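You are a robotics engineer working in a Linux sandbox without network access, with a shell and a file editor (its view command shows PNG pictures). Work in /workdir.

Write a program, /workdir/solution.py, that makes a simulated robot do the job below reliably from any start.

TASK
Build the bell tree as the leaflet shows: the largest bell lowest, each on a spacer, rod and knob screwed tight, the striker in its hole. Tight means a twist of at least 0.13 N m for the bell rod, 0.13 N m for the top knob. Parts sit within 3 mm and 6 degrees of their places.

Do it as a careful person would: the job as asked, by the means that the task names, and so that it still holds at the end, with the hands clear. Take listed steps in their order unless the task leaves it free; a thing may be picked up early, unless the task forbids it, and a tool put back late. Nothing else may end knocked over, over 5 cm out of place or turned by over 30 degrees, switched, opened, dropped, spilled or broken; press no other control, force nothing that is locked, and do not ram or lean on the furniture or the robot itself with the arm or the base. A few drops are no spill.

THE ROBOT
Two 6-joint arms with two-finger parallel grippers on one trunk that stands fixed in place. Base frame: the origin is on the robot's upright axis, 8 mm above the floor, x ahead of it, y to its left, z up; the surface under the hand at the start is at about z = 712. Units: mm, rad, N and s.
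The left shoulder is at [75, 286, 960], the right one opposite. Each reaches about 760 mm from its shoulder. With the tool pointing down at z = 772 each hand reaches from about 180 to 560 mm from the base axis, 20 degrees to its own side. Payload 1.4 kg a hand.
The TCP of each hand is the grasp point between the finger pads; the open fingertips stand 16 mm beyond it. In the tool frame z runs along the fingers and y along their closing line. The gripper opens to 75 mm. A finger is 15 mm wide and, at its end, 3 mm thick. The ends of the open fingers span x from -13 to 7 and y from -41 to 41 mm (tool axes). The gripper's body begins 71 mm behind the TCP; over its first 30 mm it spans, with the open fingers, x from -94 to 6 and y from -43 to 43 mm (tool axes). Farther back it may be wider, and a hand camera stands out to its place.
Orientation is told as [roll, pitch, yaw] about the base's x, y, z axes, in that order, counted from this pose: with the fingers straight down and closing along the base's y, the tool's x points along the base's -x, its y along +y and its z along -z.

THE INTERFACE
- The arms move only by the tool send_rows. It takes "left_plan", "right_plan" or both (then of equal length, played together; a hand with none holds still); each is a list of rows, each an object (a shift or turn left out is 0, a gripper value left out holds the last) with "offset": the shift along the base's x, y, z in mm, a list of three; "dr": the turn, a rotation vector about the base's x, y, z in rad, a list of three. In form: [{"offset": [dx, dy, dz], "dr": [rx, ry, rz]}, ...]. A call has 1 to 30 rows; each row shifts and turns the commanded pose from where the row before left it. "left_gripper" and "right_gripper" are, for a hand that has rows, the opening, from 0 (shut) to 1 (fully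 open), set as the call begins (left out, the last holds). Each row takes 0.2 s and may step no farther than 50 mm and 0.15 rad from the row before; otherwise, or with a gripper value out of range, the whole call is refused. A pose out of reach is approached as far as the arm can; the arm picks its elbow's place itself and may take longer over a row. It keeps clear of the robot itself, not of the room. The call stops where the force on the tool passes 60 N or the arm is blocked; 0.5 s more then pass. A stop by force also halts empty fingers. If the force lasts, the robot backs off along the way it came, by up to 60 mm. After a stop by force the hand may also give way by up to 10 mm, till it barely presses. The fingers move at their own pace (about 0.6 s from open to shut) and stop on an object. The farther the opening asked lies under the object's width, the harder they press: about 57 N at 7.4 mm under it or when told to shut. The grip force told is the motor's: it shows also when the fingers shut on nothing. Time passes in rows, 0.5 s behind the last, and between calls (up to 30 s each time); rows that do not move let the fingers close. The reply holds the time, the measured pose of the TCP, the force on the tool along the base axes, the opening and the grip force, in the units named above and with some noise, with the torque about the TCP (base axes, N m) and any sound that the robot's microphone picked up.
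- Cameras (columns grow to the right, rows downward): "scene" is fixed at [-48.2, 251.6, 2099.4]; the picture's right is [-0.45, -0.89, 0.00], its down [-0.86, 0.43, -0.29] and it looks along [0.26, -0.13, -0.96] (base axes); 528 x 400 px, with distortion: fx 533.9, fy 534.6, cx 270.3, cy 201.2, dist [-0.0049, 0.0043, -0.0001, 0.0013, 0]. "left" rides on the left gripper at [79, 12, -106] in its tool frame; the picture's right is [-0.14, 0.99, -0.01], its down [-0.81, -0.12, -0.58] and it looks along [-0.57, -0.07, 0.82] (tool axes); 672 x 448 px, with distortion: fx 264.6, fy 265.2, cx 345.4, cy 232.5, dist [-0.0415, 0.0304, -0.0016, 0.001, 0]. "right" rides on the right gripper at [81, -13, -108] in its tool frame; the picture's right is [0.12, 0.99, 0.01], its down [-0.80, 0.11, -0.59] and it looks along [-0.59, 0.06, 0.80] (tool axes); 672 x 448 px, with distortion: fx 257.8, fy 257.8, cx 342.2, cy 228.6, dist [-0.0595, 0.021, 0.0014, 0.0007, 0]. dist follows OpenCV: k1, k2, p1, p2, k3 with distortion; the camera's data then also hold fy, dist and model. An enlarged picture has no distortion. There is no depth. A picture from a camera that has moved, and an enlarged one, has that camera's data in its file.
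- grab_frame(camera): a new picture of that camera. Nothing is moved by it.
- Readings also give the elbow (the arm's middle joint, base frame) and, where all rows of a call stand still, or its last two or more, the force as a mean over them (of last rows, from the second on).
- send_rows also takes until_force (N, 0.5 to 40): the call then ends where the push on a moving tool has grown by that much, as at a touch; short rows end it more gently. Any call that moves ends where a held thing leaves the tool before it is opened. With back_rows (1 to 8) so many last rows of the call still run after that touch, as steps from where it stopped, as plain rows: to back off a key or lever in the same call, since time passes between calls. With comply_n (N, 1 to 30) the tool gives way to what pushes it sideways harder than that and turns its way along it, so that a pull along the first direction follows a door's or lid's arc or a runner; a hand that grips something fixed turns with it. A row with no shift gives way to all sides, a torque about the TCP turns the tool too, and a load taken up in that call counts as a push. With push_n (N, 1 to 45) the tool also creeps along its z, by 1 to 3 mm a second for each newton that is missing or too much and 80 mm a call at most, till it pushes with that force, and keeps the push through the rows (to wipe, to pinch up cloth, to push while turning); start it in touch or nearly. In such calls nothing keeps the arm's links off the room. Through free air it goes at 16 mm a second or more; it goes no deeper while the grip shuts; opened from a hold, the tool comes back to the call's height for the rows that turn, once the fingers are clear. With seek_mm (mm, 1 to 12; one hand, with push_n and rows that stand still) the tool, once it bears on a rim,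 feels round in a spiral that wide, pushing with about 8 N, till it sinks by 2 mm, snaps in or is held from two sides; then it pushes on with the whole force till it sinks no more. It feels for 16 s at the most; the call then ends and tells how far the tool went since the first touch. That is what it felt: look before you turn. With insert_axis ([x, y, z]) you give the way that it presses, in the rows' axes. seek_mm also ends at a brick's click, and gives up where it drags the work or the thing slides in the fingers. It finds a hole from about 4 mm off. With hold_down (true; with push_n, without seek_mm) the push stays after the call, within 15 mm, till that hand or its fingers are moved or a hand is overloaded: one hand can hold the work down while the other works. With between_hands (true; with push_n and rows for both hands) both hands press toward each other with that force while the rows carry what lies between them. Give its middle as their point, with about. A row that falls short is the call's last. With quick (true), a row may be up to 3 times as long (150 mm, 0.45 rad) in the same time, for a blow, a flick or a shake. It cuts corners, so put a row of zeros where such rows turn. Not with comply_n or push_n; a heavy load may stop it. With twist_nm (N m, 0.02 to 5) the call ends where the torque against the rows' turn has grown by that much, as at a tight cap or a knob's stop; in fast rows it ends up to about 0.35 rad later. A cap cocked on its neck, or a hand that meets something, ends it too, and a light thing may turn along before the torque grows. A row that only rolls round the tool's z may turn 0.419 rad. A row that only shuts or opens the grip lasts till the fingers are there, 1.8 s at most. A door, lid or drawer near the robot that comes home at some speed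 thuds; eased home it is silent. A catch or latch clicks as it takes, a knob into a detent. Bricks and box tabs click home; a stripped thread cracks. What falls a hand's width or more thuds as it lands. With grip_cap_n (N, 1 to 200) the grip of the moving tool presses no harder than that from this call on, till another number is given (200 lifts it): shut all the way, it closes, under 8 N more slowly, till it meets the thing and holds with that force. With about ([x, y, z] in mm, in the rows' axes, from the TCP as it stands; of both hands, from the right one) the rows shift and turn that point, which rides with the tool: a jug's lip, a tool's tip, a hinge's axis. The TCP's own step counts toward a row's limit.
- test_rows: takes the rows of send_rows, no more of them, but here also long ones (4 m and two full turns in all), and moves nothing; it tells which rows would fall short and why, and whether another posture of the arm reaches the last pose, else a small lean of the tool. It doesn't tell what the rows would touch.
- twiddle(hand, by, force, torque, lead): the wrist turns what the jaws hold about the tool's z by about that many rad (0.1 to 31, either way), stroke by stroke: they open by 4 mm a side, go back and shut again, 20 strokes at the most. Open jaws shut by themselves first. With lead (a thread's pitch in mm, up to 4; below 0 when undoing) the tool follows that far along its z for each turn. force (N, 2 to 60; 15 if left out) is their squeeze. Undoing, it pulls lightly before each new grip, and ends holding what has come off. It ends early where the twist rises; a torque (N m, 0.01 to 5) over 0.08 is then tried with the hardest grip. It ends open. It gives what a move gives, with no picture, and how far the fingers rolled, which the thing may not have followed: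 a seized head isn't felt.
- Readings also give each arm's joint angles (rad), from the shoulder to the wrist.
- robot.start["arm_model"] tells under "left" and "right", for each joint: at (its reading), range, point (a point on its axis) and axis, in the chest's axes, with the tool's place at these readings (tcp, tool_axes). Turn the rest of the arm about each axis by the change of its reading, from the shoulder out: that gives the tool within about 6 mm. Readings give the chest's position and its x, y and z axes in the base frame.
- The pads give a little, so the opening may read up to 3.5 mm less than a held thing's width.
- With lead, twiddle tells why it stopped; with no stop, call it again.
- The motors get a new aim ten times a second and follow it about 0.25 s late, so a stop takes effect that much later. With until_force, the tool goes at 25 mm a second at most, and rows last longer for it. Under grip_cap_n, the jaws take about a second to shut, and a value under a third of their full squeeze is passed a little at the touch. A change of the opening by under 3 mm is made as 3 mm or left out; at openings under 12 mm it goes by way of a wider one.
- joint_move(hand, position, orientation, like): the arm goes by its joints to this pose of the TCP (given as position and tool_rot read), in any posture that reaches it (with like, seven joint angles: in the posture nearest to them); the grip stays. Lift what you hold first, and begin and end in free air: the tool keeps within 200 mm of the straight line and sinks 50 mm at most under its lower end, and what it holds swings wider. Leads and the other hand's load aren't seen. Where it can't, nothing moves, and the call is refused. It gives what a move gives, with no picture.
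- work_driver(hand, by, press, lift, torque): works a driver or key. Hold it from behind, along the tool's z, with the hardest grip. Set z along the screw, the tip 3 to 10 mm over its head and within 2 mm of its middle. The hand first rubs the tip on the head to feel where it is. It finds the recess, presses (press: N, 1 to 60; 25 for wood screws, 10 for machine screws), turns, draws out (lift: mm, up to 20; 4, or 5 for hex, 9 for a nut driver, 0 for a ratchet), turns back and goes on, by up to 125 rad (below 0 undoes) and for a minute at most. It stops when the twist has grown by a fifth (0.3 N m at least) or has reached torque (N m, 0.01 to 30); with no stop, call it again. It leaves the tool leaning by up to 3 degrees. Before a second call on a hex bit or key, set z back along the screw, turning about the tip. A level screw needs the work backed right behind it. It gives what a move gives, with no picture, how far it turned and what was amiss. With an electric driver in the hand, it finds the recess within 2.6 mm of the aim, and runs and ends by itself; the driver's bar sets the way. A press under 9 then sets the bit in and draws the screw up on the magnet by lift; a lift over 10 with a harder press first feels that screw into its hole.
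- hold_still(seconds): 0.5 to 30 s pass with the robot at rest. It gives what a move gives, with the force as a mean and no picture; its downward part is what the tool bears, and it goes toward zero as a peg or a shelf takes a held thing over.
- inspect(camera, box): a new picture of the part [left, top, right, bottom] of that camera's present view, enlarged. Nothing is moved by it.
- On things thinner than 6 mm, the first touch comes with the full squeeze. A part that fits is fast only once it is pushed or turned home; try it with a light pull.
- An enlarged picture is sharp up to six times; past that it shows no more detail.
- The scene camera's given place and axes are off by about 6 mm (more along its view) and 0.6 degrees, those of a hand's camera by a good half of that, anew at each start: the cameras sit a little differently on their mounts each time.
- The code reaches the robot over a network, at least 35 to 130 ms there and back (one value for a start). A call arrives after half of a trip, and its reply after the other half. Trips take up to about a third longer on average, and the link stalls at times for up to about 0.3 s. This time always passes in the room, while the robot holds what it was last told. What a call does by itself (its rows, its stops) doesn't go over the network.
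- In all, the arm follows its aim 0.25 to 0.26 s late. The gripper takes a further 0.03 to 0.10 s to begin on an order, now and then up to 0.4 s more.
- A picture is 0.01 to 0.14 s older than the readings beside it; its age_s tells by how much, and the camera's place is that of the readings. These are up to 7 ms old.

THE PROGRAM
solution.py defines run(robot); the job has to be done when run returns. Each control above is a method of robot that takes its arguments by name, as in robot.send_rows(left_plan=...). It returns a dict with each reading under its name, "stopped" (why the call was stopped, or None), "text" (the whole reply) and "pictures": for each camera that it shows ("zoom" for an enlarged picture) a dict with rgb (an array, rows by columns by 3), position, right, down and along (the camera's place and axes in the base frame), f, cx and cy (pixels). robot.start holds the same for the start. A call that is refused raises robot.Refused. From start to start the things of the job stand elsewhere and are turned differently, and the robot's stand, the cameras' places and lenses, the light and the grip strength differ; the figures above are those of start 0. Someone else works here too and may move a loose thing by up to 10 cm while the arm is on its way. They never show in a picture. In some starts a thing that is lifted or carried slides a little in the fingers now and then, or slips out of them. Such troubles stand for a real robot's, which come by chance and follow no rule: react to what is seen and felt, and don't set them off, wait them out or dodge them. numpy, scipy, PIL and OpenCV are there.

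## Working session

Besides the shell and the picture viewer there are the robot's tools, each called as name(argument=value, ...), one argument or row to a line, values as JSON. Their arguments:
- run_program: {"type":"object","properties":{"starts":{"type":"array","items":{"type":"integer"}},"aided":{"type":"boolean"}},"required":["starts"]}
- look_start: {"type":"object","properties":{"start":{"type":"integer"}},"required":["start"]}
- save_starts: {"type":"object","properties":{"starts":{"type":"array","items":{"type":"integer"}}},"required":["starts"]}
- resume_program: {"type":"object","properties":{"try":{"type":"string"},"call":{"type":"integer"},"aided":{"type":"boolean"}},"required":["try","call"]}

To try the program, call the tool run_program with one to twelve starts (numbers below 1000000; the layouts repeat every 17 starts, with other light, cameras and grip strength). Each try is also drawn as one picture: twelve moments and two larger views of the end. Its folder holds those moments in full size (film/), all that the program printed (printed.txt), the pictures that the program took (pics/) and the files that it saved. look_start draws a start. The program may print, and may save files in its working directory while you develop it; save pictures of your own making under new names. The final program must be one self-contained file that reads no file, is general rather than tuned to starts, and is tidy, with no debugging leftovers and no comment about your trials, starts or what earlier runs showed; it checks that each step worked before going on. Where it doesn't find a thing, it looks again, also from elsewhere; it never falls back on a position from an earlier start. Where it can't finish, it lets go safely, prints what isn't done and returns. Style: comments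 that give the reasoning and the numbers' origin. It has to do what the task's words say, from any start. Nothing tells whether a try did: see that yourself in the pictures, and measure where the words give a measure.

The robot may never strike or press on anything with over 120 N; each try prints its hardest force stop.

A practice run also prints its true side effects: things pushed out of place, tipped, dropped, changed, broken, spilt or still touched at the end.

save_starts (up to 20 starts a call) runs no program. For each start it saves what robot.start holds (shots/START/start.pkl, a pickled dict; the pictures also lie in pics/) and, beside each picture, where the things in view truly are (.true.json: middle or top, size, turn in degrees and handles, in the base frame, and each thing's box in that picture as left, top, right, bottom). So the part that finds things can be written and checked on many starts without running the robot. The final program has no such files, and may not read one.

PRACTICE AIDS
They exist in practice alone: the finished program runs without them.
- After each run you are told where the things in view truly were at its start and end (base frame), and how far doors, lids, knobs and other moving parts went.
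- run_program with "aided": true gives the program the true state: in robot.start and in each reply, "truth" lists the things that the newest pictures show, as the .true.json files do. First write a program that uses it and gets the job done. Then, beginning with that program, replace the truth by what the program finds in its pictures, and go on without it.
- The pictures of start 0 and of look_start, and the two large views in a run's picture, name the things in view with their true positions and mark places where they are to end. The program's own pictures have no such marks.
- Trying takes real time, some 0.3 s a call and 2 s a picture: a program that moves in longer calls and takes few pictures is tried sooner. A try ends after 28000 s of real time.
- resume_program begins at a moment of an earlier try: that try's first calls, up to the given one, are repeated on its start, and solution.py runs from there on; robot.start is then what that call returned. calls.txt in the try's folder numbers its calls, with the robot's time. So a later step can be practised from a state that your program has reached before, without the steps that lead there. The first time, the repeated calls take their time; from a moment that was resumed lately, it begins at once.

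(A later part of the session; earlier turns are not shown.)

```bash
cd /workdir && cat src/f_arm.py dev/common.py
```

```text
# ----------------------------------------------------------- the arms' moves

def finger_balls():
    """Balls (x, y from the pad, z, radius) that fill a finger, small and close together toward its tip."""
    levels, backs, thicknesses = np.array(FINGER_SECTIONS[::-1], float).T
    balls = []
    for z in (14.4, 10, 5, -1, -8, -17, -27, -38, -49, -61):
        back, r = np.interp(z, levels, backs), np.interp(z, levels, thicknesses) / 2
        count = int(np.ceil((FINGER_FRONT - back) / (1.5 * r + 3))) + (z > 12)
        balls += [(x, r, z, r) for x in np.linspace(FINGER_FRONT - r, back + r, count)]
    return np.array(balls)


FINGER_BALLS = finger_balls()
BODY_BALLS = np.array([(x, y, -70, 14) for x in np.linspace(-82, -6, 5) for y in np.linspace(-36, 36, 5)]
                      + [(-46, 0, z, 36) for z in range(-100, -190, -22)] + [(-82, 0, -92, 18)])
CAMERA_RADIUS, LINK_RADIUS = 20.0, 45.0
JOINT_LEVER = np.array([450, 450, 380, 240, 180, 110])      # mm that the hand's far corners move for a radian
JOINT_STIFFNESS = np.array([80, 80, 80, 10, 10, 10])        # N m for a radian, from the joints' lag under known loads
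FREE_WAY = 14.0             # room kept on the way: the soft joints trail and sag by up to a centimetre
# The robot stops a hand that, by its readings, comes this near to the beam or to the axis of its own upper arm.
BEAM_GUARD, ARM_GUARD = 11.0, 40.0
ROW_SHIFT, ROW_TURN = 45.0, 0.14    # a little under the limits of a row
FULL_OPENING = 75.0


def tool_rotation(yaw, tilt, roll=0.0):
    """Fingers down, then tilted away from the camera's side (which lowers the camera), then turned about z."""
    angles = np.stack(np.broadcast_arrays(roll, -np.asarray(tilt), yaw), -1)
    matrices = Rotation.from_euler("xyz", angles.reshape(-1, 3)).as_matrix()
    return matrices.reshape(angles.shape[:-1] + (3, 3)) * [-1, 1, -1]


class Arm:
    """One arm, moved and read in true poses."""

    def __init__(self, robot, hand, room):
        self.robot, self.hand, self.room = robot, hand, room
        self.side = 1 if hand == "left" else -1
        self.model = ArmModel(hand, robot.start)
        self.lens = robot.start["pictures"][hand]
        self.random = np.random.default_rng(0)
        self.other = self.load = None       # the other arm; the held thing, in tool axes
        self.rest = pose(tool_rotation(0.6 * self.side, 0.4), (300, 370 * self.side, 1040))
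        self.joints, self.play = np.zeros(6), 0.0
        self.trim = np.zeros(6)             # by how much the joints' aims lead, to make up for load and friction
        self.read(robot.start)
        self.aim = self.reading

    def read(self, reply):
        roll, pitch, yaw = reply[self.hand + "_tool_rot"]
        self.reading = pose(tool_rotation(yaw, -pitch, roll), reply[self.hand + "_position"])
        self.follow(joint_angles(self.hand, self.reading))
        self.opening = reply[self.hand + "_opening"]
        self.force = np.array(reply[self.hand + "_contact_force"])
        self.moment = np.array(reply[self.hand + "_moment"])

    def follow(self, joints):
        self.play = np.clip(self.play + (joints[0] - self.joints[0]) / SWING_PLAY, -1, 1)
        self.joints = joints

    @property
    def tool(self):
        return self.model.true_pose(self.joints, self.play)

    def send(self, aims, opening=None, **options):
        """Command these poses (as the motors read them), one for each row."""
        if opening is not None:
            options[self.hand + "_gripper"] = float(np.clip(opening / FULL_OPENING, 0, 1))
        steps = [step for before, aim in zip([self.aim] + aims, aims) for step in straight(before, aim, ROW_SHIFT, ROW_TURN)]
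        for first in range(0, len(steps), 30):
            some = steps[first:first + 30]
            rows = [{"offset": (step[:3, 3] - before[:3, 3]).tolist(), "dr": turn_vector(step[:3, :3] @ before[:3, :3].T).tolist()}
                    for before, step in zip([self.aim] + some, some)]
            reply = self.robot.send_rows(**{self.hand + "_plan": rows}, **options)
            self.read(reply)
            short = [line for line in reply["text"].splitlines() if "out of reach" in line or "commanded pose" in line]
            # After a call that is cut short, the next rows count from where the hand has got to.
            self.aim = self.reading if reply["stopped"] or short else some[-1]
            if self.load is not None and self.opening < self.load.width() - 4.5:
                name, self.load, self.trim = self.load.shape.name, None, np.zeros(6)
                raise Trouble(f"the {name} has slipped out of the fingers")
            if reply["stopped"] or short:
                raise (Trouble if reply["stopped"] else OutOfReach)(f"the {self.hand} arm stopped: {reply['stopped'] or short[0]}")

    def balls(self, joints, opening, load=None, as_read=False):
        """Middles [pose, ball, 3] and radii of balls that fill the arm, its camera and its load."""
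        tool, points, axes = forward(self.hand, joints if as_read else joints + self.model.joint_error(joints, 0.0))
        camera = apply(self.model.mount(), [0, 0, -8])
        rows = [FINGER_BALLS * [1, side, 1, 1] + [0, side * opening / 2, 0, 0] for side in (-1, 1)]
        rows += [BODY_BALLS, [(*camera, CAMERA_RADIUS)], np.linspace((*camera, 8), (-13, 0, -120, 8), 8)]
        if load is not None:
            rows += [np.linspace((*load.at(7), 7), (*load.at(load.height - 7), 7), int(load.height / 10)),
                     [(*load.at(10), load.radius + 1)]]
        rows = np.vstack(rows)
        links = np.concatenate([np.linspace(points[:, 2], points[:, 3], 7, axis=1),      # forearm; the wrist's motor
                                np.linspace(points[:, 3], points[:, 4], 3, axis=1) - 62 * axes[:, 4, None]], 1)
        middles = np.concatenate([apply(tool, rows[:, :3]), links], 1)
        return middles if as_read else apply(self.model.foot(), middles), np.r_[rows[:, 3], [LINK_RADIUS] * links.shape[1]]

    def bulk(self, joints=None):
        """Middles of balls of 60 mm radius that hold the whole arm, for the other one to keep off."""
        tool, points, axes = forward(self.hand, self.joints if joints is None else joints)
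        hand = apply(tool, [(-15, 0, -30), (-50, 0, -65), (-44, 0, -115), (45, 0, -105)])
        return np.vstack([hand, points[4], points[4] - 50 * axes[4], np.linspace(points[1], points[2], 6),
                          np.linspace(points[2], points[3], 6)])

    def gaps(self, joints, opening, load, other, ignore=()):
        """Each ball's distance from the room and the rest of the robot, and the balls' radii."""
        joints = np.atleast_2d(joints)
        middles, radii = self.balls(joints, opening, load)
        flat = middles.reshape(-1, 3)
        gaps = np.minimum(self.room.distance(flat, ignore), cdist(flat, other).min(1) - 60).reshape(len(middles), -1)
        as_read, points = self.balls(joints, opening, load, as_read=True)[0], forward(self.hand, joints)[1]
        offsets, upper_arm = as_read - points[:, 1, None], unit(points[:, 2] - points[:, 1])[:, None]
        aside = norm(offsets - upper_arm * np.clip(np.sum(offsets * upper_arm, -1, keepdims=True), -10, UPPER_ARM))
        own = np.minimum(self.room.beam.distance(as_read) - BEAM_GUARD, np.where(radii < LINK_RADIUS, aside - ARM_GUARD, np.inf))
        return np.minimum(gaps, own) - radii, radii

    def clearance(self, joints):
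        """For each row of joint angles, the least distance between the arm with its load and anything else."""
        return self.gaps(joints, self.opening, self.load, self.other.bulk())[0].min(1)

    def elbow_room(self, joints, opening, ignore):
        """The like for slow work at a thing, with the other arm at rest. Room counts in full at the fingertips,
        which the camera guides, and less at the thick parts far from them."""
        gaps, radii = self.gaps(joints, opening, None, self.other.bulk(self.other.model.read_joints(self.other.rest)), ignore)
        return (gaps / np.interp(radii, (2, 20), (1, 2.5))).min(1)

    def way_to(self, goal, detour=0):
        """Corners of a free way through joint space: two trees grow toward each other, then corners are cut."""
        margin = min(FREE_WAY, *(self.clearance([self.joints, goal]) - 1))

        def free_part(start, end):
            way = np.linspace(start, end, int(norm((end - start) * JOINT_LEVER) / 14) + 2)
            good = (self.clearance(way) >= margin) & (self.wrist_reach(way) > 60)
            return way[:max(1, len(way) if good.all() else good.argmin() - 1)]

        trees = [[[self.joints]], [[goal]]]
        for attempt in range(detour, 400):
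            spread = min(attempt, 15) * 15 / JOINT_LEVER
            via = self.joints + self.random.random() * (goal - self.joints) + spread * self.random.normal(size=6)
            via = np.clip(via, JOINT_RANGE[0] + 0.03, JOINT_RANGE[1] - 0.03) if attempt else via
            for tree in trees:
                branch = min(tree, key=lambda b: norm((b[-1] - via) * JOINT_LEVER))
                tree.append(branch + [free_part(branch[-1], via)[-1]])
            if np.allclose(trees[0][-1][-1], trees[1][-1][-1]):
                corners, way = trees[0][-1] + trees[1][-1][-2::-1], [0]
                while way[-1] < len(corners) - 1:
                    way.append(next((k for k in range(len(corners) - 1, way[-1] + 1, -1)
                                     if np.allclose(free_part(corners[way[-1]], corners[k])[-1], corners[k])), way[-1] + 1))
                return [corners[k] for k in way]
        raise OutOfReach(f"the {self.hand} arm finds no free way")

    def wrist_reach(self, joints):
        """How far the wrist is out from the swing axis; close to it a pose no longer tells the swing."""
        _, points, axes = forward(self.hand, joints)
        return np.sum((points[..., 4, :] - points[..., 0, :]) * np.cross(axes[..., 1, :], UP), -1)

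    def reachable(self, tools):
        """Joint angles for true tool poses, and the room that these leave to the ends of their ranges."""
        joints = self.model.read_joints(tools)
        straight_elbow = joint_angles(self.hand, inverse(self.model.foot()) @ tools)[..., 2] < ELBOW_CRANK + 0.01
        return joints, np.where(straight_elbow | (self.wrist_reach(joints) < 90), -1, joint_room(joints))

    def travel(self, tool, opening=None):
        """Go to a true pose by a free way, easing in and out of each stretch."""
        goal = self.model.read_joints(tool)
        self.opening = max(self.opening, opening or 0)
        if self.load is None:
            self.trim = np.zeros(6)
        for attempt in range(4):
            corners, aims = self.way_to(goal, detour=3 * attempt), []
            for start, end in zip(corners, corners[1:]):
                count = int(norm((end - start) * np.maximum(JOINT_LEVER, 260)) / 30) + 2
                share = (1 - np.cos(np.linspace(0, np.pi, count + 1)[1:, None])) / 2
                aims += self.aims_for(start + share * (end - start))
                self.follow(start)
            try:
                return self.send(aims + aims[-1:], opening)
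            except OutOfReach:      # the arm keeps clear of the robot by itself, which the planned way didn't know of
                if attempt == 3:
                    raise

    def aims_for(self, joints):
        return list(forward(self.hand, np.clip(joints + self.trim, JOINT_RANGE[0] + 0.02, JOINT_RANGE[1] - 0.02))[0])

    def lead(self, joints, point, force, moment=np.zeros(3)):
        """The joints are springs: by this much their aims lead where a point of the tool exerts a force and a moment."""
        tool, points, axes = forward(self.hand, joints)
        levers = np.cross(axes, apply(tool, point)[..., None, :] - points) / 1000
        return (np.sum(levers * np.asarray(force)[..., None, :], -1) + axes @ moment) / JOINT_STIFFNESS

    def line(self, tool, step=15.0, **options):
        """Go straight to a true pose."""
        aims = self.aims_for(self.model.read_joints(straight(self.tool, tool, step, step / 200)))
        return self.send(aims + aims[-1:], **options)

    def settle(self, tool, sideways, height, point, tries=6):
        """Load and friction leave the joints off their aims: trim these till a point of the tool is within limits."""
        goal = self.model.read_joints(tool)
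        for _ in range(tries):
            miss = apply(tool, point) - apply(self.tool, point)
            missing = goal - self.model.read_joints(self.tool)
            if norm(miss[:2]) < sideways and abs(miss[2]) < height and np.abs(missing).max() < 0.015:
                return True
            self.trim = np.clip(self.trim + 0.7 * missing, -0.07, 0.07)
            self.send(self.aims_for(np.array([goal, goal])))
        return False

    def set_opening(self, opening, **options):
        self.send([self.aim] * 4, opening, **options)

    # The hand's camera.

    def outlook(self, tool=None):
        """The geometry of a picture taken now, or from this tool pose, without taking it."""
        view = View(self.lens)
        view.tool, view.opening = self.tool if tool is None else tool, self.opening
        view.frame = view.tool @ self.model.mount()
        return view

    def taken(self, picture):
        view = View(picture)
        self.follow(joint_angles(self.hand, view.frame @ inverse(self.model.told_mount)))
        self.model.register(view, self.play)
        view.opening = self.opening
        return view

    def picture(self):
        return self.taken(self.robot.grab_frame(camera=self.hand)["pictures"][self.hand])

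    def zoom(self, points, margin):
        """An enlarged picture that holds these points and so many mm around them; up to six times it is sharp."""
        view, points = self.outlook(), np.atleast_2d(points)
        around = view.project(points[:, None] + margin * np.vstack([np.eye(3), -np.eye(3), unit(box_corners(*[(-1, 1)] * 3))]))
        low, high = np.clip(around.min((0, 1)), 0, view.size), np.clip(around.max((0, 1)), 0, view.size)
        size = view.size * np.clip(((high - low) / view.size).max(), 1 / 6, 1)
        corner = np.clip((low + high - size) / 2, 0, view.size - size)
        box = np.r_[corner, corner + size].tolist()
        return self.taken(self.robot.inspect(camera=self.hand, box=box)["pictures"]["zoom"])

    def distance(self, points):
        """Below 0 in the gripper, so that it can stand among the things that hide others from the other camera."""
        local = (points - self.tool[:3, 3]) @ self.tool[:3, :3]
        return np.where(within_gripper(local, self.opening) | within_gripper(local - [0, 0, 2], self.opening + 2), -1, 1)

    def sees(self, points, margin, tool=None):
        """Whether points and so many mm around them are in the picture, and not behind a hand or a thing."""
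        view, points = self.outlook(tool), np.atleast_2d(points)
        around = (points[:, None] + margin * np.vstack([np.eye(3), -np.eye(3)])).reshape(-1, 3)
        near_hand = view.place + unit(around - view.place)[:, None] * np.arange(40, 170, 2.5)[:, None]
        sights = np.linspace(view.place, points + 35 * unit(view.place - points), 60).reshape(-1, 3)
        middles, radii = self.other.balls(self.other.joints[None], self.other.opening)
        return bool(view.inside(view.project(around)).all() and view.local(points)[:, 2].min() > 60
                    and not within_gripper((near_hand - view.tool[:3, 3]) @ view.tool[:3, :3], self.opening).any()
                    and self.room.distance(sights, self.room.unknown).min() > 3 and (cdist(sights, middles[0]) - radii).min() > margin)

    def viewpoint(self, points, slopes, distances, wanted):
        """A free tool pose, near the present one, from which the camera sees these points. slopes is the range of
        the angle to the upright; wanted tells of directions toward the camera which of them will do."""
        count, view, middle = 3000, self.outlook(), np.atleast_2d(points).mean(0)
        slope, around = self.random.uniform(*slopes, count), self.random.uniform(0, 2 * np.pi, count)
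        toward = np.column_stack([np.sin(slope) * np.cos(around), np.sin(slope) * np.sin(around), np.cos(slope)])
        sight = view.rays([view.size * [0.5, 0.24]])[0] @ view.tool[:3, :3]     # amid the part that no finger hides
        rotations = (turn(toward * self.random.uniform(-np.pi, np.pi, (count, 1)))
                     @ turn(unit(np.cross(toward, sight)) * angle(sight, -toward)[:, None]))
        eyes = middle + toward * self.random.uniform(*distances, (count, 1))
        tools = pose(rotations, eyes - rotations @ self.model.mount()[:3, 3])
        joints, room = self.reachable(tools)
        good = (room > 0.08) & wanted(toward)
        order = np.nonzero(good)[0][np.argsort(norm((joints[good] - self.joints) * JOINT_LEVER))]
        for some in np.array_split(order, len(order) // 20 + 1) if len(order) else ():
            for k in some[self.clearance(joints[some]) > FREE_WAY + 4]:
                if self.sees(points, 16, tools[k]):
                    return tools[k]
        return None


import pickle, time, copy
np.set_printoptions(precision=2, suppress=True, linewidth=200)
def _getstate(self): return {k: v for k, v in self.__dict__.items() if k not in ('tones', 'robot', 'reply')}
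View.__getstate__ = Arm.__getstate__ = _getstate
_CL = [View, Arm, ArmModel, Slab, Room, Thing, Workshop] + ([globals()[n] for n in ('Handling','Builder') if n in globals()])
def _shapes(): return {v.name: v for v in list(globals().values()) + BELLS if isinstance(v, Shape)}
class _P(pickle.Pickler):
    def persistent_id(self, o):
        if isinstance(o, Shape): return 's' + o.name
        if isinstance(o, type) and o in _CL: return 'c' + o.__name__
class _U(pickle.Unpickler):
    def persistent_load(self, i): return _shapes()[i[1:]] if i[0] == 's' else globals()[i[1:]]
def dump(o, name):
    with open(name, 'wb') as f: _P(f).dump(o)
def load(name): return _U(open(name, 'rb')).load()
class Counting:
    """counts calls so that a state dump can be matched with a resume point"""
    def __init__(s, robot, n=0): s.r, s.n, s.start, s.Refused, s.t0 = robot, n, robot.start, robot.Refused, time.time()
    def __getattr__(s, name):
        def f(**k):
            s.n += 1; r = getattr(s.r, name)(**k)
            x = [l for l in r['text'].split('\n') if not l.startswith(('left_', 'right_', 'chest', 'time_s', 'truth', 'hardest', 'stops so', 'right joints', 'left joints', 'head pan'))]
            if x and name not in ('inspect', 'grab_frame'): print('   #%d' % s.n, ' | '.join(x)[:260])
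            if 'truth' in r: s.truth = r['truth']
            return r
        return f
def keep(w):
    n = w.arms[0].robot.n; dump(w, 'st%d.pkl' % n); print('== state', n, 't %.0f' % (time.time() - w.arms[0].robot.t0))
def restore(robot, run, n):
    w = load('/workdir/runs/%s/st%d.pkl' % (run, n)); robot = Counting(robot, n)
    for a in w.arms: a.robot = robot
    return w, robot
def show(t, z=0): return '%s %.2f %s %.1f' % (t.shape.name[:6], t.match, (t.foot - UP * z).round(1).tolist(), np.degrees(angle(t.axis, UP)))
def upgrade(w):
    w.__class__ = globals().get('Builder', Handling)
    w.room.mast = Room().mast
    for a in w.arms:
        if not hasattr(a, 'trim'): a.trim = np.zeros(6)
        if not hasattr(a, 'rest'): a.rest = pose(tool_rotation(0.6 * a.side, 0.4), (300, 370 * a.side, 1040))
    return w
def find(w, shape): return [t for t in w.room.things if t.shape is shape]
def draw(v,*ths,others=(),gamma=.7):
    im=np.ascontiguousarray((255*(v.rgb/255.)**gamma).astype('u1')[...,::-1])
    for t in ths:
        for u in v.project(t.edges(v,[o for o in others if o is not t])[0]): cv2.circle(im,tuple(np.int32(np.round(u*8))),8,(255,0,255),-1,cv2.LINE_AA,3)
    return im
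_k=[0]
_bf=best_fit
def best_fit(thing, views, reach, lean, pivot, others=()):
    f=_bf(thing, views, reach, lean, pivot, others)
    if _k[0] >= 0:
        _k[0]+=1; im=draw(views[0],f,others=others); cv2.putText(im,'%s %.2f'%(f.shape.name,f.match),(5,40),0,.7,(0,255,255),2); cv2.imwrite('fit%03d.jpg'%_k[0],im)
    return f
def _wrap(cls, name, after):
    f = getattr(cls, name)
    def g(self, *a, **k):
        r = f(self, *a, **k); after(r, self, *a, **k); return r
    g.__name__ = name; setattr(cls, name, g)
def _n(w): return '#%d' % w.arms[0].robot.n if hasattr(w.arms[0], 'robot') else ''
_grip=Handling.grip
def _g(w, thing, r, *a):
    print(_n(w), 'grip', show(thing), r.arm.hand, 'merit %.1f tilt %.0f' % (r.merit, np.degrees(angle(r.rotation[:, 2], -r.way.axis))), 'open %.0f' % r.opening); return _grip(w, thing, r, *a)
Handling.grip=_g
_wrap(Handling, 'put_down', lambda r, w, arm, place, *a: print(_n(w), 'put', show(place)))
_wrap(Builder, 'find_striker', lambda r, w, t: print(_n(w), 'striker', r, show(t), 'f%d' % _k[0]))
_wrap(Builder, 'run_down', lambda r, w, *a: print(' ->', r))
_wrap(Handling, 'look_at', lambda r, w, arm, thing: (not r or thing.match < .7) and print('  look', r, show(thing), 'f%d' % _k[0]))
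_wrap(Handling, 'pick', lambda arm, *a: print('  held %.1f' % (arm.opening - arm.load.width()), arm.load.foot))
def _fit(r, w, thing, views, *a, **k): w._last = getattr(w, '_last', [])[-3:] + [(r, thing)]
_wrap(Workshop, 'fit', _fit)
_wrap(Handling, 'sight_gap', lambda r, w, arm, cam, *a: print('   ', cam.hand[0], ' '.join('%.2f' % t.match for t, _ in w._last[-2:]), r and r[0].round(1), '%.1f' % np.degrees(angle(w._last[-2][0].axis, UP)), end='' if cam is not arm else ' f%d\n' % _k[0]))
_wrap(Handling, 'align', lambda r, w, arm, target, mouth, *a: print('   aligned', apply(arm.tool, arm.load.at(mouth)) - r, 'top', r - target.top))
_wrap(Handling, 'wiggle', lambda r, w, arm, tool, point, sway: print('   wiggle', sway, apply(arm.tool, point) - apply(tool, point)))
_wrap(Handling, 'insert', lambda r, w, arm, target, mouth, *a: print('   in', apply(arm.tool, arm.load.at(mouth)) - r))
_wrap(Builder, 'stroke', lambda r, w, arm, tool, c, a, b, o, **k: a > b and print(' %.2f%s' % (r, '/%.1f' % (a - b) if a - b < 1.5 else ''), end=''))
_wrap(Builder, 'is_there', lambda r, w, thing, *a, **k: print('   seated', r, '%.2f' % w._last[-1][0].match, w._last[-1][0].foot - thing.foot, '%.1f' % np.degrees(angle(w._last[-1][0].axis, UP)), 'f%d' % _k[0]))
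```

```bash
cd /workdir && cat src/g_find.py
```

```text
# ---------------------------------------------------------- finding the parts

# Poses of the left hand (x, y, z, then yaw, tilt and roll in degrees; mirrored for the right one) from which the
# whole table is seen, and in which every joint takes angles far enough apart to tell its error from the others'.
SURVEY_POSES = [(290, 480, 1010, -60, -10, 5), (300, 400, 1010, -40, -10, 20), (340, 330, 1010, -50, -5, 5),
                (240, 220, 1060, -70, 25, 10), (250, 160, 1010, -70, -5, 20), (450, -20, 1010, -20, 35, 20),
                (300, -50, 1010, -10, 35, -25), (400, -80, 1060, 40, -10, -25), (240, 20, 1010, 60, -10, -20),
                (350, 190, 1010, 60, -10, -15), (320, 210, 1060, 80, 0, -15), (450, 210, 1010, 10, 40, -20),
                (290, 270, 1010, 40, -5, -10), (280, 330, 1060, 40, 10, -10), (300, 360, 1010, 80, 0, -10),
                (290, 450, 1010, 10, 15, -15), (400, 380, 1010, -15, 5, -5)]
BASE_HALF, BASE_HEIGHT = np.array([50.0, 85.0]), 24.0
BATTENS = BASE_HALF + 11        # the base is wedged between four low battens


def calibrate_on_parts(models, leeway, things, close_ups, on_mat):
    """Second stage, from the close-ups: each part is at one place, and those that stand on the mat are upright
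    and on one level. This levels the whole picture of the table. Gives the parts' scale and the mat's height."""
    scale = np.median([thing.scale for thing in things if thing.shape in BELLS])
    rows = []
    for k, (thing, views) in enumerate(zip(things, close_ups)):
        sized = Thing(thing.shape, thing.foot, thing.axis, scale)
        for view in views:
            seen = refine(search([sized], [view], sized.foot, 5, 0)[0], [view], sized, (20, 20, 0.2, 1e-4), pivot=10)
            if seen.match > GOOD_MATCH and thing.shape in (SPACER, *BELLS):
                seen = seen.carried(inverse(view.frame))
                rows.append((k, HANDS.index(view.hand), view.joints, view.play, seen.middle, seen.axis, seen.height))
    index, side, joints, play, middles, axes, heights = map(np.array, zip(*rows))
    before, level = np.r_[models["left"].errors, models["right"].errors], np.array(on_mat)[index]

    def errors(state):
        return (before + leeway @ state[:len(before)]).reshape(2, -1)

    def misses(state):
        frames = np.zeros((len(index), 4, 4))
        for k, (hand, own) in enumerate(zip(HANDS, errors(state))):
            frames[side == k] = models[hand].true_pose(joints[side == k], play[side == k], own) @ models[hand].mount(own)
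        reach = (frames[:, :3, :3] @ middles[..., None])[..., 0] * (1 + state[-2] / 100)
        off = frames[:, :3, 3] + reach - state[len(before):-2].reshape(-1, 3)[index]
        off -= 0.6 * unit(reach) * np.sum(off * unit(reach), 1, keepdims=True)      # the depth is known less well
        lean = (frames[:, :3, :3] @ axes[..., None])[level, :2, 0]
        feet = state[len(before) + 2:-2:3][index] - heights / 2
        return np.r_[state[:len(before)] / 4, off.ravel() / 0.5, lean.ravel() / 0.01, (feet[level] - state[-1]) / 0.5]

    first = np.r_[0 * before, np.ravel([thing.middle for thing in things]), 0, TABLE_HEIGHT + MAT_THICKNESS]
    state = least_squares(misses, least_squares(misses, first, max_nfev=4).x, loss="cauchy", f_scale=2, max_nfev=12).x
    for hand, own in zip(HANDS, errors(state)):
        models[hand].errors = own
    return scale * (1 + state[-2] / 100), state[-1]


class Workshop:
    """Both arms, and what they know of the table."""

    def __init__(self, robot):
        self.room = Room()
        self.arms = [Arm(robot, hand, self.room) for hand in HANDS]
        self.arms[0].other, self.arms[1].other = self.arms[::-1]
        self.models = {arm.hand: arm.model for arm in self.arms}
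        self.scale = 0.96
        self.stud = self.hole = None
        self.tree = []      # the parts mounted so far, the rod first

    def park(self, arm):
        if norm((arm.joints - arm.model.read_joints(arm.rest)) * JOINT_LEVER) > 25:
            arm.travel(arm.rest)

    def use(self, arm):
        self.park(arm.other)
        return arm

    def arms_by_nearness(self, point):
        return sorted(self.arms, key=lambda arm: norm(point - ARM_FOOT[arm.hand]))

    def find_fingertips(self, arm):
        """Measure where the camera sits against the fingertips; a wide and a narrow opening give the depth."""
        for yaw, tilt in ((0.6, 0.4), (0.9, 0.6), (0.2, 0.7), (0.4, 0.2)):
            arm.travel(pose(tool_rotation(yaw * arm.side, tilt), (310, 360 * arm.side, 1040)))
            sightings = []
            for opening in (FULL_OPENING, 19):
                arm.set_opening(opening)
                for side in (-1, 1):
                    tip = finger_end(side, arm.opening)
                    sightings.append((tip, find_finger_end(arm.zoom(apply(arm.tool, tip), 5), side)))
            if all(sight is not None for _, sight in sightings) and arm.model.fit_mount(sightings) < 0.6:
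                return
            arm.model.mount_shift = np.zeros(3)
        raise Trouble(f"the {arm.hand} camera does not show its fingertips clearly")

    def overview(self):
        """Pictures of the whole table from both hands, with their masks of mat and things."""
        views, masks = [], []
        for arm in self.arms:
            self.use(arm).set_opening(2)       # shut fingers hide the least
            own = []
            for x, y, z, yaw, tilt, roll in SURVEY_POSES:
                tool = pose(tool_rotation(*np.radians([arm.side * yaw, tilt, arm.side * roll])), (x, arm.side * y, z))
                joints, room = arm.reachable(tool)
                if room > 0 and arm.clearance(joints)[0] > FREE_WAY:
                    arm.travel(tool)
                    own.append(arm.picture())
            views += own
            masks += colour_masks(own)
        return views, *zip(*masks)

    def place_furniture(self, views, mat_masks, thing_masks, points, heights):
        room = self.room
        room.mat = mat_slab(views, mat_masks, heights)
        room.leaflet = leaflet_slab(points, room.mat)
        # The table begins some 60 mm before the mat; walls stand 220 mm or more beyond its ends.
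        room.table = Slab(room.mat.frame @ pose(place=(150, 0, -MAT_THICKNESS)), room.mat.half + [205, 200])
        room.walls = [Slab(room.mat.frame @ pose(place=(0, side * (room.mat.half[1] + 390), 1000)), (900, 200), 1500)
                      for side in (-1, 1)]
        room.battens = Slab(pose(room.mat.frame[:3, :3], base_middle(views, thing_masks, room.mat)), self.scale * BATTENS)

    def first_survey(self):
        """Calibrate the arms, and find the furniture and the parts."""
        room = self.room
        for arm in self.arms:
            x, y, z = arm.tool[:3, 3]
            arm.line(pose(tool_rotation(0, 0.3), (min(x, 350), y, max(z, 1010))), step=30)
        for arm in sorted(self.arms, key=lambda arm: -arm.side * arm.tool[1, 3]):
            self.find_fingertips(arm)
        views, *masks = self.overview()
        points, leeway = calibrate(self.models, views)
        self.place_furniture(views, *masks, points, TABLE_HEIGHT + np.arange(-15, 50, 5))
        spots = self.mark_unknown(lumps(views, masks[1], room))
        close_ups = self.close_ups(spots)
        things = [identify(*spot, seen, self.scale, 0.03) for spot, seen in zip(spots, close_ups)]
        sure = [k for k, thing in enumerate(things) if thing is not None]
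        on_mat = [things[k].axis[2] > 0.996 and room.mat.beyond(things[k].foot) < -5 for k in sure]
        if sum(on_mat) < 4 or not any(things[k].shape in BELLS for k in sure):
            raise Trouble("too few parts are recognised on the mat")
        before = np.array([view.frame for view in views])
        self.scale, height = calibrate_on_parts(self.models, leeway, [things[k] for k in sure],
                                                [close_ups[k] for k in sure], on_mat)
        for view in itertools.chain(views, *close_ups):
            self.models[view.hand].correct(view)
        change = np.mean([view.frame for view in views] @ inverse(before), axis=0)
        self.place_furniture(views, *masks, apply(change, points), [height])
        self.take_stock([(apply(change, middle), radius) for middle, radius in spots], close_ups)
        self.find_base()

    def survey_again(self):
        """Forget the loose things that are gone from their places, and name the lumps that are new."""
        room, fixed = self.room, self.tree + [self.stud]
        views, _, masks = self.overview()
        spots = lumps(views, masks, room)

        def explains(thing, middle):
            return norm((np.linspace(thing.at(10), thing.at(thing.height - 10), 20) - middle)[:, :2]).min() < 9

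        room.things = [thing for thing in room.things if thing in fixed or any(explains(thing, middle) for middle, _ in spots)]
        spots = [spot for spot in spots if not any(explains(thing, spot[0]) for thing in room.things)]
        self.take_stock(spots, self.close_ups(self.mark_unknown(spots)))

    def forget(self, lost):
        self.tree, self.room.things = ([thing for thing in things if thing is not lost] for things in (self.tree, self.room.things))

    def mark_unknown(self, spots):
        """Any small lump may be the foot of the rod, 200 mm tall, till it has been looked at."""
        self.room.unknown = [Slab(pose(place=middle + 205 * UP), (20, 20), 300) for middle, radius in spots if radius < 19]
        return spots

    def take_stock(self, spots, close_ups):
        """Name the lumps. What is no part of the set stays an obstacle."""
        room, unknown = self.room, []
        for (middle, radius), views in zip(spots, close_ups):
            thing = identify(middle, radius, views, self.scale, 1e-4, self.hiders(middle))
            if thing is None:
                unknown.append(Slab(pose(place=middle + 10 * UP), (radius, radius)))
            elif all(norm(thing.middle - other.middle) > 10 for other in room.things):
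                room.things.append(thing)
                if thing.shape is HOLDER:
                    room.things.append(Thing(STRIKER, [*thing.foot[:2], room.mat.top], UP, self.scale))
        room.unknown = [slab for slab in unknown if all(slab.distance(thing.middle) > thing.radius for thing in room.things)]

    def find_base(self):
        """The stud sits 10 mm left of the base's middle, the striker's hole 65 mm right of it."""
        room = self.room
        top = np.r_[room.battens.frame[:2, 3], room.mat.top + self.scale * BASE_HEIGHT]
        room.base = Slab(pose(room.mat.frame[:3, :3], top), self.scale * BASE_HALF + 2)
        self.stud, self.hole = (Thing(shape, apply(room.base.frame, self.scale * np.array(place)), UP, self.scale)
                                for shape, place in ((STUD, (0, 10, 0)), (HOLE, (0, -65, -1))))
        for thing in (self.stud, self.hole):
            if not any(self.locate(thing, self.close_ups([(thing.middle, 10)])[0], 14, 0.002, 0) for _ in range(3)):
                raise Trouble(f"the {thing.shape.name} is not to be seen on the base")
        room.things.append(self.stud)

    def hiders(self, middle, thing=None):
        """What may hide the edges of a thing at this spot. The mat and the base are taken a little low."""
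        found = [Slab(shifted(slab.frame, -3 * UP), slab.half) for slab in (self.room.mat, self.room.base)
                 if slab and (slab.beyond(middle) > 0 or middle[2] > slab.top + 25)]
        if thing is not None:
            found += [other for other in self.room.things if other is not thing and other.distance(middle) < 120]
            found += [arm for arm in self.arms if norm(middle - arm.tool[:3, 3]) < 120]
        return found

    def fit(self, thing, views, reach, lean, pivot=10, more=()):
        return best_fit(thing, views, reach, lean, pivot, self.hiders(thing.at(pivot), thing) + list(more))

    def locate(self, thing, views, reach, lean, pivot=10):
        """Correct a known thing's pose from pictures; tells whether it is there."""
        found = self.fit(thing, views, reach, lean, pivot) if views else None
        if found is None or found.match < GOOD_MATCH:
            return False
        thing.foot, thing.axis, thing.match = found.foot, found.axis, found.match
        return True

    def close_ups(self, spots, count=2, slopes=(0.1, 0.7), arm=None):
        """For each spot (middle and radius), enlarged pictures from different sides."""
        views = [[] for _ in spots]
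        nearest = [arm or self.arms_by_nearness(middle)[0] for middle, _ in spots]

        def new_side(k, toward):
            return np.all([angle(toward, view.place - spots[k][0]) > 0.5 for view in views[k]], axis=0)

        for k in sorted(range(len(spots)), key=lambda k: spots[k][0][1]):
            arm = self.use(nearest[k])
            for _ in range(count - len(views[k])):
                tool = arm.viewpoint(spots[k][0], slopes, (200, 340), functools.partial(new_side, k))
                if tool is None:
                    tool = arm.viewpoint(spots[k][0], (0, 1.2), (160, 450), functools.partial(new_side, k))
                if tool is None:
                    break
                try:
                    arm.travel(tool)
                except OutOfReach:
                    continue
                for j, (middle, radius) in enumerate(spots):
                    toward = arm.outlook().place - middle
                    if j == k or (nearest[j] is arm and len(views[j]) < count and norm(toward) < 380 and new_side(j, toward)
                                  and slopes[0] < angle(toward, UP) < slopes[1] and arm.sees(middle, radius + 8)):
                        views[j].append(arm.zoom(middle, radius + 15))
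        return views
```

```bash
cd /workdir && cat src/h_hands.py; ls runs | tail -20
```

```text
# ------------------------------------------------------ gripping and carrying

PAD = np.array([0.0, 0.0, 8.0])     # the middle of the pads' flat ends, which is put on a part's axis
FINGERTIP_CORNERS = box_corners((FINGER_FRONT, FINGER_SECTIONS[0][1]), [0], [FINGER_SECTIONS[0][0]])
YAWS = np.radians(np.arange(-180, 180, 7.5))
TILTS = np.radians(np.arange(-30, 81, 5))
SIDE_ON = np.radians(62)            # tilted this far, a rod through the pads passes by the gripper's body
APPROACH = 50.0
HOVER = 13.0                        # at this height a held thing and its target are still apart in the pictures
GRIP, HARDEST_GRIP = 30.0, 200.0    # N; at the first the pads slip on a nut at about 0.4 N m, the second lifts the cap
USELESS = -9.0                      # the merit of a grasp or posture that will not do

Grasp = collections.namedtuple("Grasp", "merit arm way rotation opening", defaults=[None] * 4)


class Lost(Trouble):
    """A thing is not where or what it was taken to be."""

    def __init__(self, thing, finding):
        super().__init__(f"the {thing.shape.name} {finding}")
        self.thing = thing


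def grasp_pose(thing, rotation):
    """Tool poses, turned like this, with the pads on a thing's sides and the fingertips just off the ground."""
    side_on = angle(rotation[..., 2], -thing.axis) > SIDE_ON
    level = {ROD: np.where(side_on, 75, thing.height - 35), STRIKER: 100 * thing.scale}.get(thing.shape, 10)
    tool = pose(rotation, thing.foot + np.multiply.outer(level, thing.axis) - rotation @ PAD)
    # Only the lower 9 mm of a bell are upright, so there the fingers have to go right down.
    spare = 1.5 if thing.shape in BELLS or thing.lying else 4.0
    low = (apply(tool, FINGERTIP_CORNERS) @ thing.upward).min(-1) - thing.lowest(thing.upward)
    return shifted(tool, np.multiply.outer(np.maximum(spare - low, 0), thing.upward))


def carry_pose(load, goal, rotation):
    """Tool poses, turned as nearly as can be like this, that bring a held thing to its goal."""
    now = rotation @ load.axis
    rotation = turn(unit(np.cross(now, goal.axis)) * angle(now, goal.axis)[..., None]) @ rotation
    return pose(rotation, goal.foot - rotation @ load.foot)


def ease(joints, room):
    """How good a posture is: up to 1 for room in the joints, less with the wrist far from straight."""
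    return np.where(room > 0.06, np.minimum(room / 0.2, 1) - 0.15 * np.abs(joints[..., 4:]).sum(-1), -np.inf)


class Handling(Workshop):
    """Takes parts and brings them somewhere."""

    def plan_carry(self, arm, load, goals):
        """The best tool rotation with which to take a held thing through these goals, and its merit."""
        rotations = turn(YAWS[:, None] * goals[0].axis) @ turn_onto(load.axis, goals[0].axis)
        joints, room = arm.reachable(np.array([carry_pose(load, goal, rotations) for goal in goals]))
        merit = ease(joints, room).min(0)
        for k in np.argsort(-merit)[:np.count_nonzero(merit > USELESS)]:
            if arm.elbow_room(joints[:, k], load.width() + 10, self.tree[:1] + [self.stud]).min() > 3:
                return rotations[k], merit[k]
        return None, -np.inf

    def plan_grasp(self, thing, goals=(), best_tilt=0.4):
        """The grasp that serves best both to take a thing and to bring it to its goals, if there is any."""
        best = Grasp(USELESS)
        turned_round = Thing(thing.shape, thing.top, -thing.axis, thing.scale)
        ways = [thing, turned_round] if thing.shape is SPACER and thing.lying else [thing]
        # From all sides a standing thing lies alike in the fingers; a lying one is taken by its sides or its ends.
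        sides = np.arctan2(*thing.axis[1::-1]) + np.pi / 2 * np.arange(4)[:, None] if thing.lying else [YAWS]
        for (far, arm), way, yaws, tilt in itertools.product(enumerate(self.arms_by_nearness(thing.foot)), ways, sides, TILTS):
            tools = grasp_pose(way, turn_onto(UP, way.upward) @ tool_rotation(yaws, tilt))
            load = way.carried(inverse(tools[0]))
            slant = np.arctan2(-load.axis[0], -load.axis[2]) if goals else tilt
            # The hand's camera has to see the held thing's foot, and what is under it.
            if load.width() > FULL_OPENING - 12 or (goals and (abs(load.axis[1]) > 0.7 or not 0.1 < slant < 1.8)):
                continue
            joints, room = arm.reachable(np.array([shifted(tools, up * way.upward) for up in (5, 25, APPROACH)]))
            merit = ease(joints, room).min(0) - 0.6 * far - 1.5 * abs(slant - best_tilt)
            if goals and merit.max() + 4 > best.merit:
                merit += self.plan_carry(arm, load, goals)[1]
            for spare, price in ((12, 0), (7, 0.8)):
                some = np.nonzero(merit + 3 - price > best.merit)[0]
                if len(some):
                    opening = load.width() + spare
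                    gap = arm.elbow_room(joints[:, some].reshape(-1, 6), opening, [thing]).reshape(3, -1).min(0)
                    total = np.where(gap > 1, merit[some] - price + 0.6 * np.minimum(gap, 5), USELESS)
                    if total.max() > best.merit:
                        best = Grasp(total.max(), arm, way, tools[some[total.argmax()], :3, :3], opening)
        return best if best.arm else None

    def look_at(self, arm, thing):
        """Correct a thing's pose by one enlarged picture, from where the hand is."""
        pivot = np.clip((apply(arm.tool, PAD) - thing.foot) @ thing.axis, 10, thing.height - 9)
        view = arm.zoom([thing.at(max(pivot - 80, 0)), thing.at(pivot + 10)], thing.radius + 8)
        lean = 0.1 if thing.lying else {ROD: 0.004, SPACER: 0.004}.get(thing.shape, 0.02)
        return self.locate(thing, [view], 9, lean, pivot)

    def grip(self, thing, grasp, force=GRIP):
        """Close the fingers on a thing, looking at it again at each stage of the way down."""
        _, arm, way, rotation, opening = grasp
        thing.foot, thing.axis, width = way.foot, way.axis, way.width(rotation[:, 1])
        heights = [3 * APPROACH] * (thing.shape is ROD and not thing.lying) + [APPROACH, 0]
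        for height in heights:
            tool = shifted(grasp_pose(thing, rotation), height * thing.upward)
            if height == heights[0]:
                self.use(arm).travel(tool, opening)
            else:
                arm.line(shifted(tool, 24 * thing.upward))
                arm.settle(shifted(tool, 24 * thing.upward), (opening - width) / 4, 8, PAD)
                arm.line(tool, 6)
            if not self.look_at(arm, thing):
                arm.line(shifted(tool, (heights[0] - height) * thing.upward))
                raise Lost(thing, "is no longer where it was")
        arm.settle(grasp_pose(thing, rotation), 2, 1.2 if thing.shape in BELLS or thing.lying else 2.2, PAD)
        arm.set_opening(0, grip_cap_n=force)
        closed = arm.opening
        if not -3.5 < closed - width < 1.5:
            self.let_go(arm, heights[0], opening)
            raise Lost(thing, f"is {width:.1f} mm wide, but the fingers closed to {closed:.1f} mm")
        return arm

    def pick(self, thing, grasp):
        arm = self.grip(thing, grasp)
        self.room.things.remove(thing)
        load = thing.carried(inverse(arm.tool))
        centred = [1, abs(load.axis[1]) > 0.7, 1]       # the pads centre what they take by its sides
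        arm.load = Thing(load.shape, load.foot * centred, load.axis * centred, load.scale)
        arm.line(shifted(arm.tool, APPROACH * thing.upward), 10)
        arm.trim = joint_angles(arm.hand, arm.aim) - arm.joints
        return arm

    def let_go(self, arm, rise, opening=None):
        """Stop pressing, open the fingers a little and draw them up off the thing."""
        arm.load, arm.trim = None, np.zeros(6)
        arm.send(arm.aims_for(np.array([arm.joints] * 3)), opening or arm.opening + 13)
        arm.line(shifted(arm.tool, rise * UP), 12)

    def free_places(self, arm, load):
        """Poses on the mat, well off all else, in which a hand can put this load down, each with the tool's rotation."""
        mat, slender = self.room.mat, load.height > 50
        for _ in range(1500):
            spot = apply(mat.frame, [*arm.random.uniform(-1, 1, 2) * (mat.half - 40), 0])
            standing = load.shape in BELLS or (load.shape is not STRIKER and arm.random.random() < 0.3)
            axis = UP if standing else unit([*arm.random.normal(size=2), 0])
            place = Thing(load.shape, spot - load.height / 2 * axis, axis, load.scale)
            place.foot += (mat.top - place.lowest(UP)) * UP
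            along = np.linspace(place.foot, place.top, 2 + 8 * slender) * [1, 1, 0] + (mat.top + 10) * UP
            if mat.beyond(along).max() < -25 and self.room.distance(along, [mat, self.room.table]).min() > load.radius + 35:
                rotation, _ = self.plan_carry(arm, load, [place.carried(pose(place=up * UP)) for up in (APPROACH, 4)])
                if rotation is not None and abs(rotation[2, 1]) < 0.2:
                    yield place, rotation

    def put_down(self, arm, place, rotation):
        tool = carry_pose(arm.load, place, rotation)
        self.use(arm).travel(shifted(tool, APPROACH * UP))
        arm.line(shifted(tool, 8 * UP), 10)
        arm.settle(shifted(tool, 8 * UP), 2, 2.5, PAD)
        arm.line(shifted(tool, -3 * UP), 3)
        self.room.things.append(place)
        self.let_go(arm, APPROACH + max(0, (place.top - tool[:3, 3])[2]))

    def better_place(self, arm, goals=(), best_tilt=0.4):
        """Of some free places, the one from which a thing is best taken on to its goals."""
        def merit(choice):
            grasp = self.plan_grasp(choice[0], goals, best_tilt)
            return grasp.merit if grasp else USELESS

        choices = list(itertools.islice(self.free_places(arm, arm.load), 40 if goals else 5))
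        if not choices:
            raise Trouble(f"there is no free place for the {arm.load.shape.name}")
        return max(choices, key=merit)

    def side_view(self, arm, points, other_eye, slopes, distances):
        """A pose from which a hand's camera sees these points from its own side, across the other one's view."""
        def across(toward):
            level = unit(toward * [1, 1, 0])
            return (np.abs(level @ unit((other_eye - points[0]) * [1, 1, 0])) < 0.6) & (arm.side * level[..., 1] > 0.3)

        return arm.viewpoint(points, slopes, distances, across)

    def sight_load(self, arm, view, mouth):
        """The held thing as a picture shows it. It may have slid or turned in the fingers, which is noted."""
        expected = arm.load.carried(arm.tool)
        for reach, lean in ((8, 0.04), (16, 0.2)):
            held = self.fit(expected, [view], reach, lean, mouth)
            if held.match > GOOD_MATCH:
                grip = apply(arm.tool, PAD)
                # The other camera tells its direction well, but its place only as well as the two arms agree.
                now = held if view.hand == arm.hand else expected.carried(turned(pose(), np.cross(expected.axis, held.axis), grip))
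                arm.load = now.carried(inverse(arm.tool))
                return held
        return None

    def sight_gap(self, arm, camera, target, mouth):
        """The way from a target's top to the held thing's mouth as one camera sees it, with its covariance."""
        # The rod's bright tip hardly shows against the wall; a part that sits close under it serves as a mark too.
        marks = [target] + [part for part in self.tree[1:][-1:] if norm(part.top - target.top) < 45]
        view = camera.zoom([marks[-1].top - 15 * UP, apply(arm.tool, arm.load.at(22))], max(arm.load.radius, 12) + 6)
        held = self.sight_load(arm, view, mouth)
        if held is None:
            return None
        for mark in marks:
            seen = self.fit(mark, [view], 8, 0.004, mark.height, [held])
            if seen.match > FAIR_MATCH:
                depth = 0.015 * (seen.top - view.place)     # told by size alone, so to a percent or two
                return (held.at(mouth) - seen.top + mark.top - target.top,
                        held.doubt + seen.doubt + np.outer(depth, depth) + 0.15 ** 2 * np.eye(3))
        return None

    def hold_at(self, arm, point, mouth):
        """The tool pose, turned as now, that holds the load upright with its mouth at a point."""
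        return carry_pose(arm.load, arm.load.upright(point - mouth * UP), arm.tool[:3, :3])

    def bring(self, arm, point, mouth, within):
        tool = self.hold_at(arm, point, mouth)
        arm.line(tool, 7)
        arm.settle(tool, within, 2.5, arm.load.at(mouth))

    def align(self, arm, target, mouth, within):
        """Bring the held thing's mouth (a height on its axis) over a target's top, and give that top's place as
        this arm reckons. Each camera shows both at once, so what is left of the arms' errors drops out."""
        top, doubt = target.top, 4.0 ** 2 * np.eye(3)
        for _ in range(5):
            self.bring(arm, top + (mouth + HOVER) * UP, mouth, within)
            gaps = [gap for gap in [self.sight_gap(arm, camera, target, mouth) for camera in (arm.other, arm)] if gap]
            held = arm.load.carried(arm.tool)
            gaps.append((held.at(mouth) - top, doubt + 0.8 ** 2 * np.eye(3)))       # a move adds the joints' play
            doubt = inverse(sum(inverse(own) for _, own in gaps))
            gap = doubt @ sum(inverse(own) @ gap for gap, own in gaps)
            top = held.at(mouth) - gap
            if len(gaps) > 1 and norm(gap[:2]) < 2.5 * within and angle(held.axis, UP) < 0.03:
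                break
        if np.trace(doubt[:2, :2]) > 4.0 ** 2:
            raise Trouble(f"neither camera shows the {arm.load.shape.name} over the {target.shape.name}")
        return top

    def insert(self, arm, target, mouth, depth, within=0.7, sways=(0.5, 1.2, 2.0)):
        """Lower the held thing onto or into a target, till its mouth is this deep; gives the target's top."""
        for _ in range(4):
            top = self.align(arm, target, mouth, within)
            self.bring(arm, top + 4.5 * UP, mouth, within)
            arm.line(self.hold_at(arm, top - (2 * depth + 2.5) * UP, mouth), 3)
            # If it rests on the rim: press lightly, and push it round in growing circles till it slips in.
            for sway in (*sways, None):
                if apply(arm.tool, arm.load.at(mouth))[2] < top[2] - depth:
                    return top
                if sway:
                    self.wiggle(arm, self.hold_at(arm, top - 2 * UP, mouth), arm.load.at(mouth), sway)
            arm.line(self.hold_at(arm, top + (mouth + HOVER + 6) * UP, mouth), 6)
        raise Trouble(f"the {arm.load.shape.name} does not go onto the {target.shape.name}")

    def wiggle(self, arm, tool, point, sway):
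        share = np.r_[np.linspace(0.4, 1, 14), 0, 0]
        around = 0.9 * np.arange(len(share))
        forces = np.column_stack([sway * share * np.cos(around), sway * share * np.sin(around), np.full(len(share), -1.5)])
        joints = arm.model.read_joints(tool)
        arm.send(arm.aims_for(joints + arm.lead(joints, point, forces)))

    def holding(self):
        return next((arm for arm in self.arms if arm.load is not None), None)

    def take_one(self, goals, best_tilt):
        """Of like things the one nearest to the robot goes first, since that clears the way to the others.
        One that lies awkwardly is first put where it can be taken better."""
        shape = goals[0].shape
        for _ in range(4):
            things = sorted((thing for thing in self.room.things if thing.shape is shape and thing not in self.tree),
                            key=lambda thing: (thing.lying, thing.foot[0]))
            for wanted, thing in itertools.product((goals, ()), things):
                grasp = self.plan_grasp(thing, wanted, best_tilt if wanted else 0.2)
                if grasp and wanted:
                    return self.pick(thing, grasp)
                if grasp:
                    arm = self.pick(thing, grasp)
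                    self.put_down(arm, *self.better_place(arm, goals, best_tilt))
                    break
            else:
                break
        raise Trouble(f"no hand can get at the {shape.name}" if things else f"no {shape.name} has been found")

    def fetch(self, shape, target, last, best_tilt):
        """Take a loose thing and hold it upright over a target, in a posture that also brings its foot to `last`."""
        goals = [Thing(shape, foot, UP, self.scale) for foot in (target.top + 40 * UP, last + 4 * UP)]
        arm = self.holding() or self.take_one(goals, best_tilt)
        rotation, _ = self.plan_carry(arm, arm.load, goals)
        if rotation is None:
            raise Trouble(f"the {shape.name} cannot be brought to its place as it lies in the fingers")
        self.use(arm).travel(carry_pose(arm.load, goals[0], rotation))
        return arm
014_start2
015_start2
016_start13
017_start13
018_start13
019_start13
020_start13
021_start13
022_start13
023_start13
024_start13
025_start13
026_start13
027_start69
027_start70
027_start71
027_start72
028_start13
029_start71
030_start71
```

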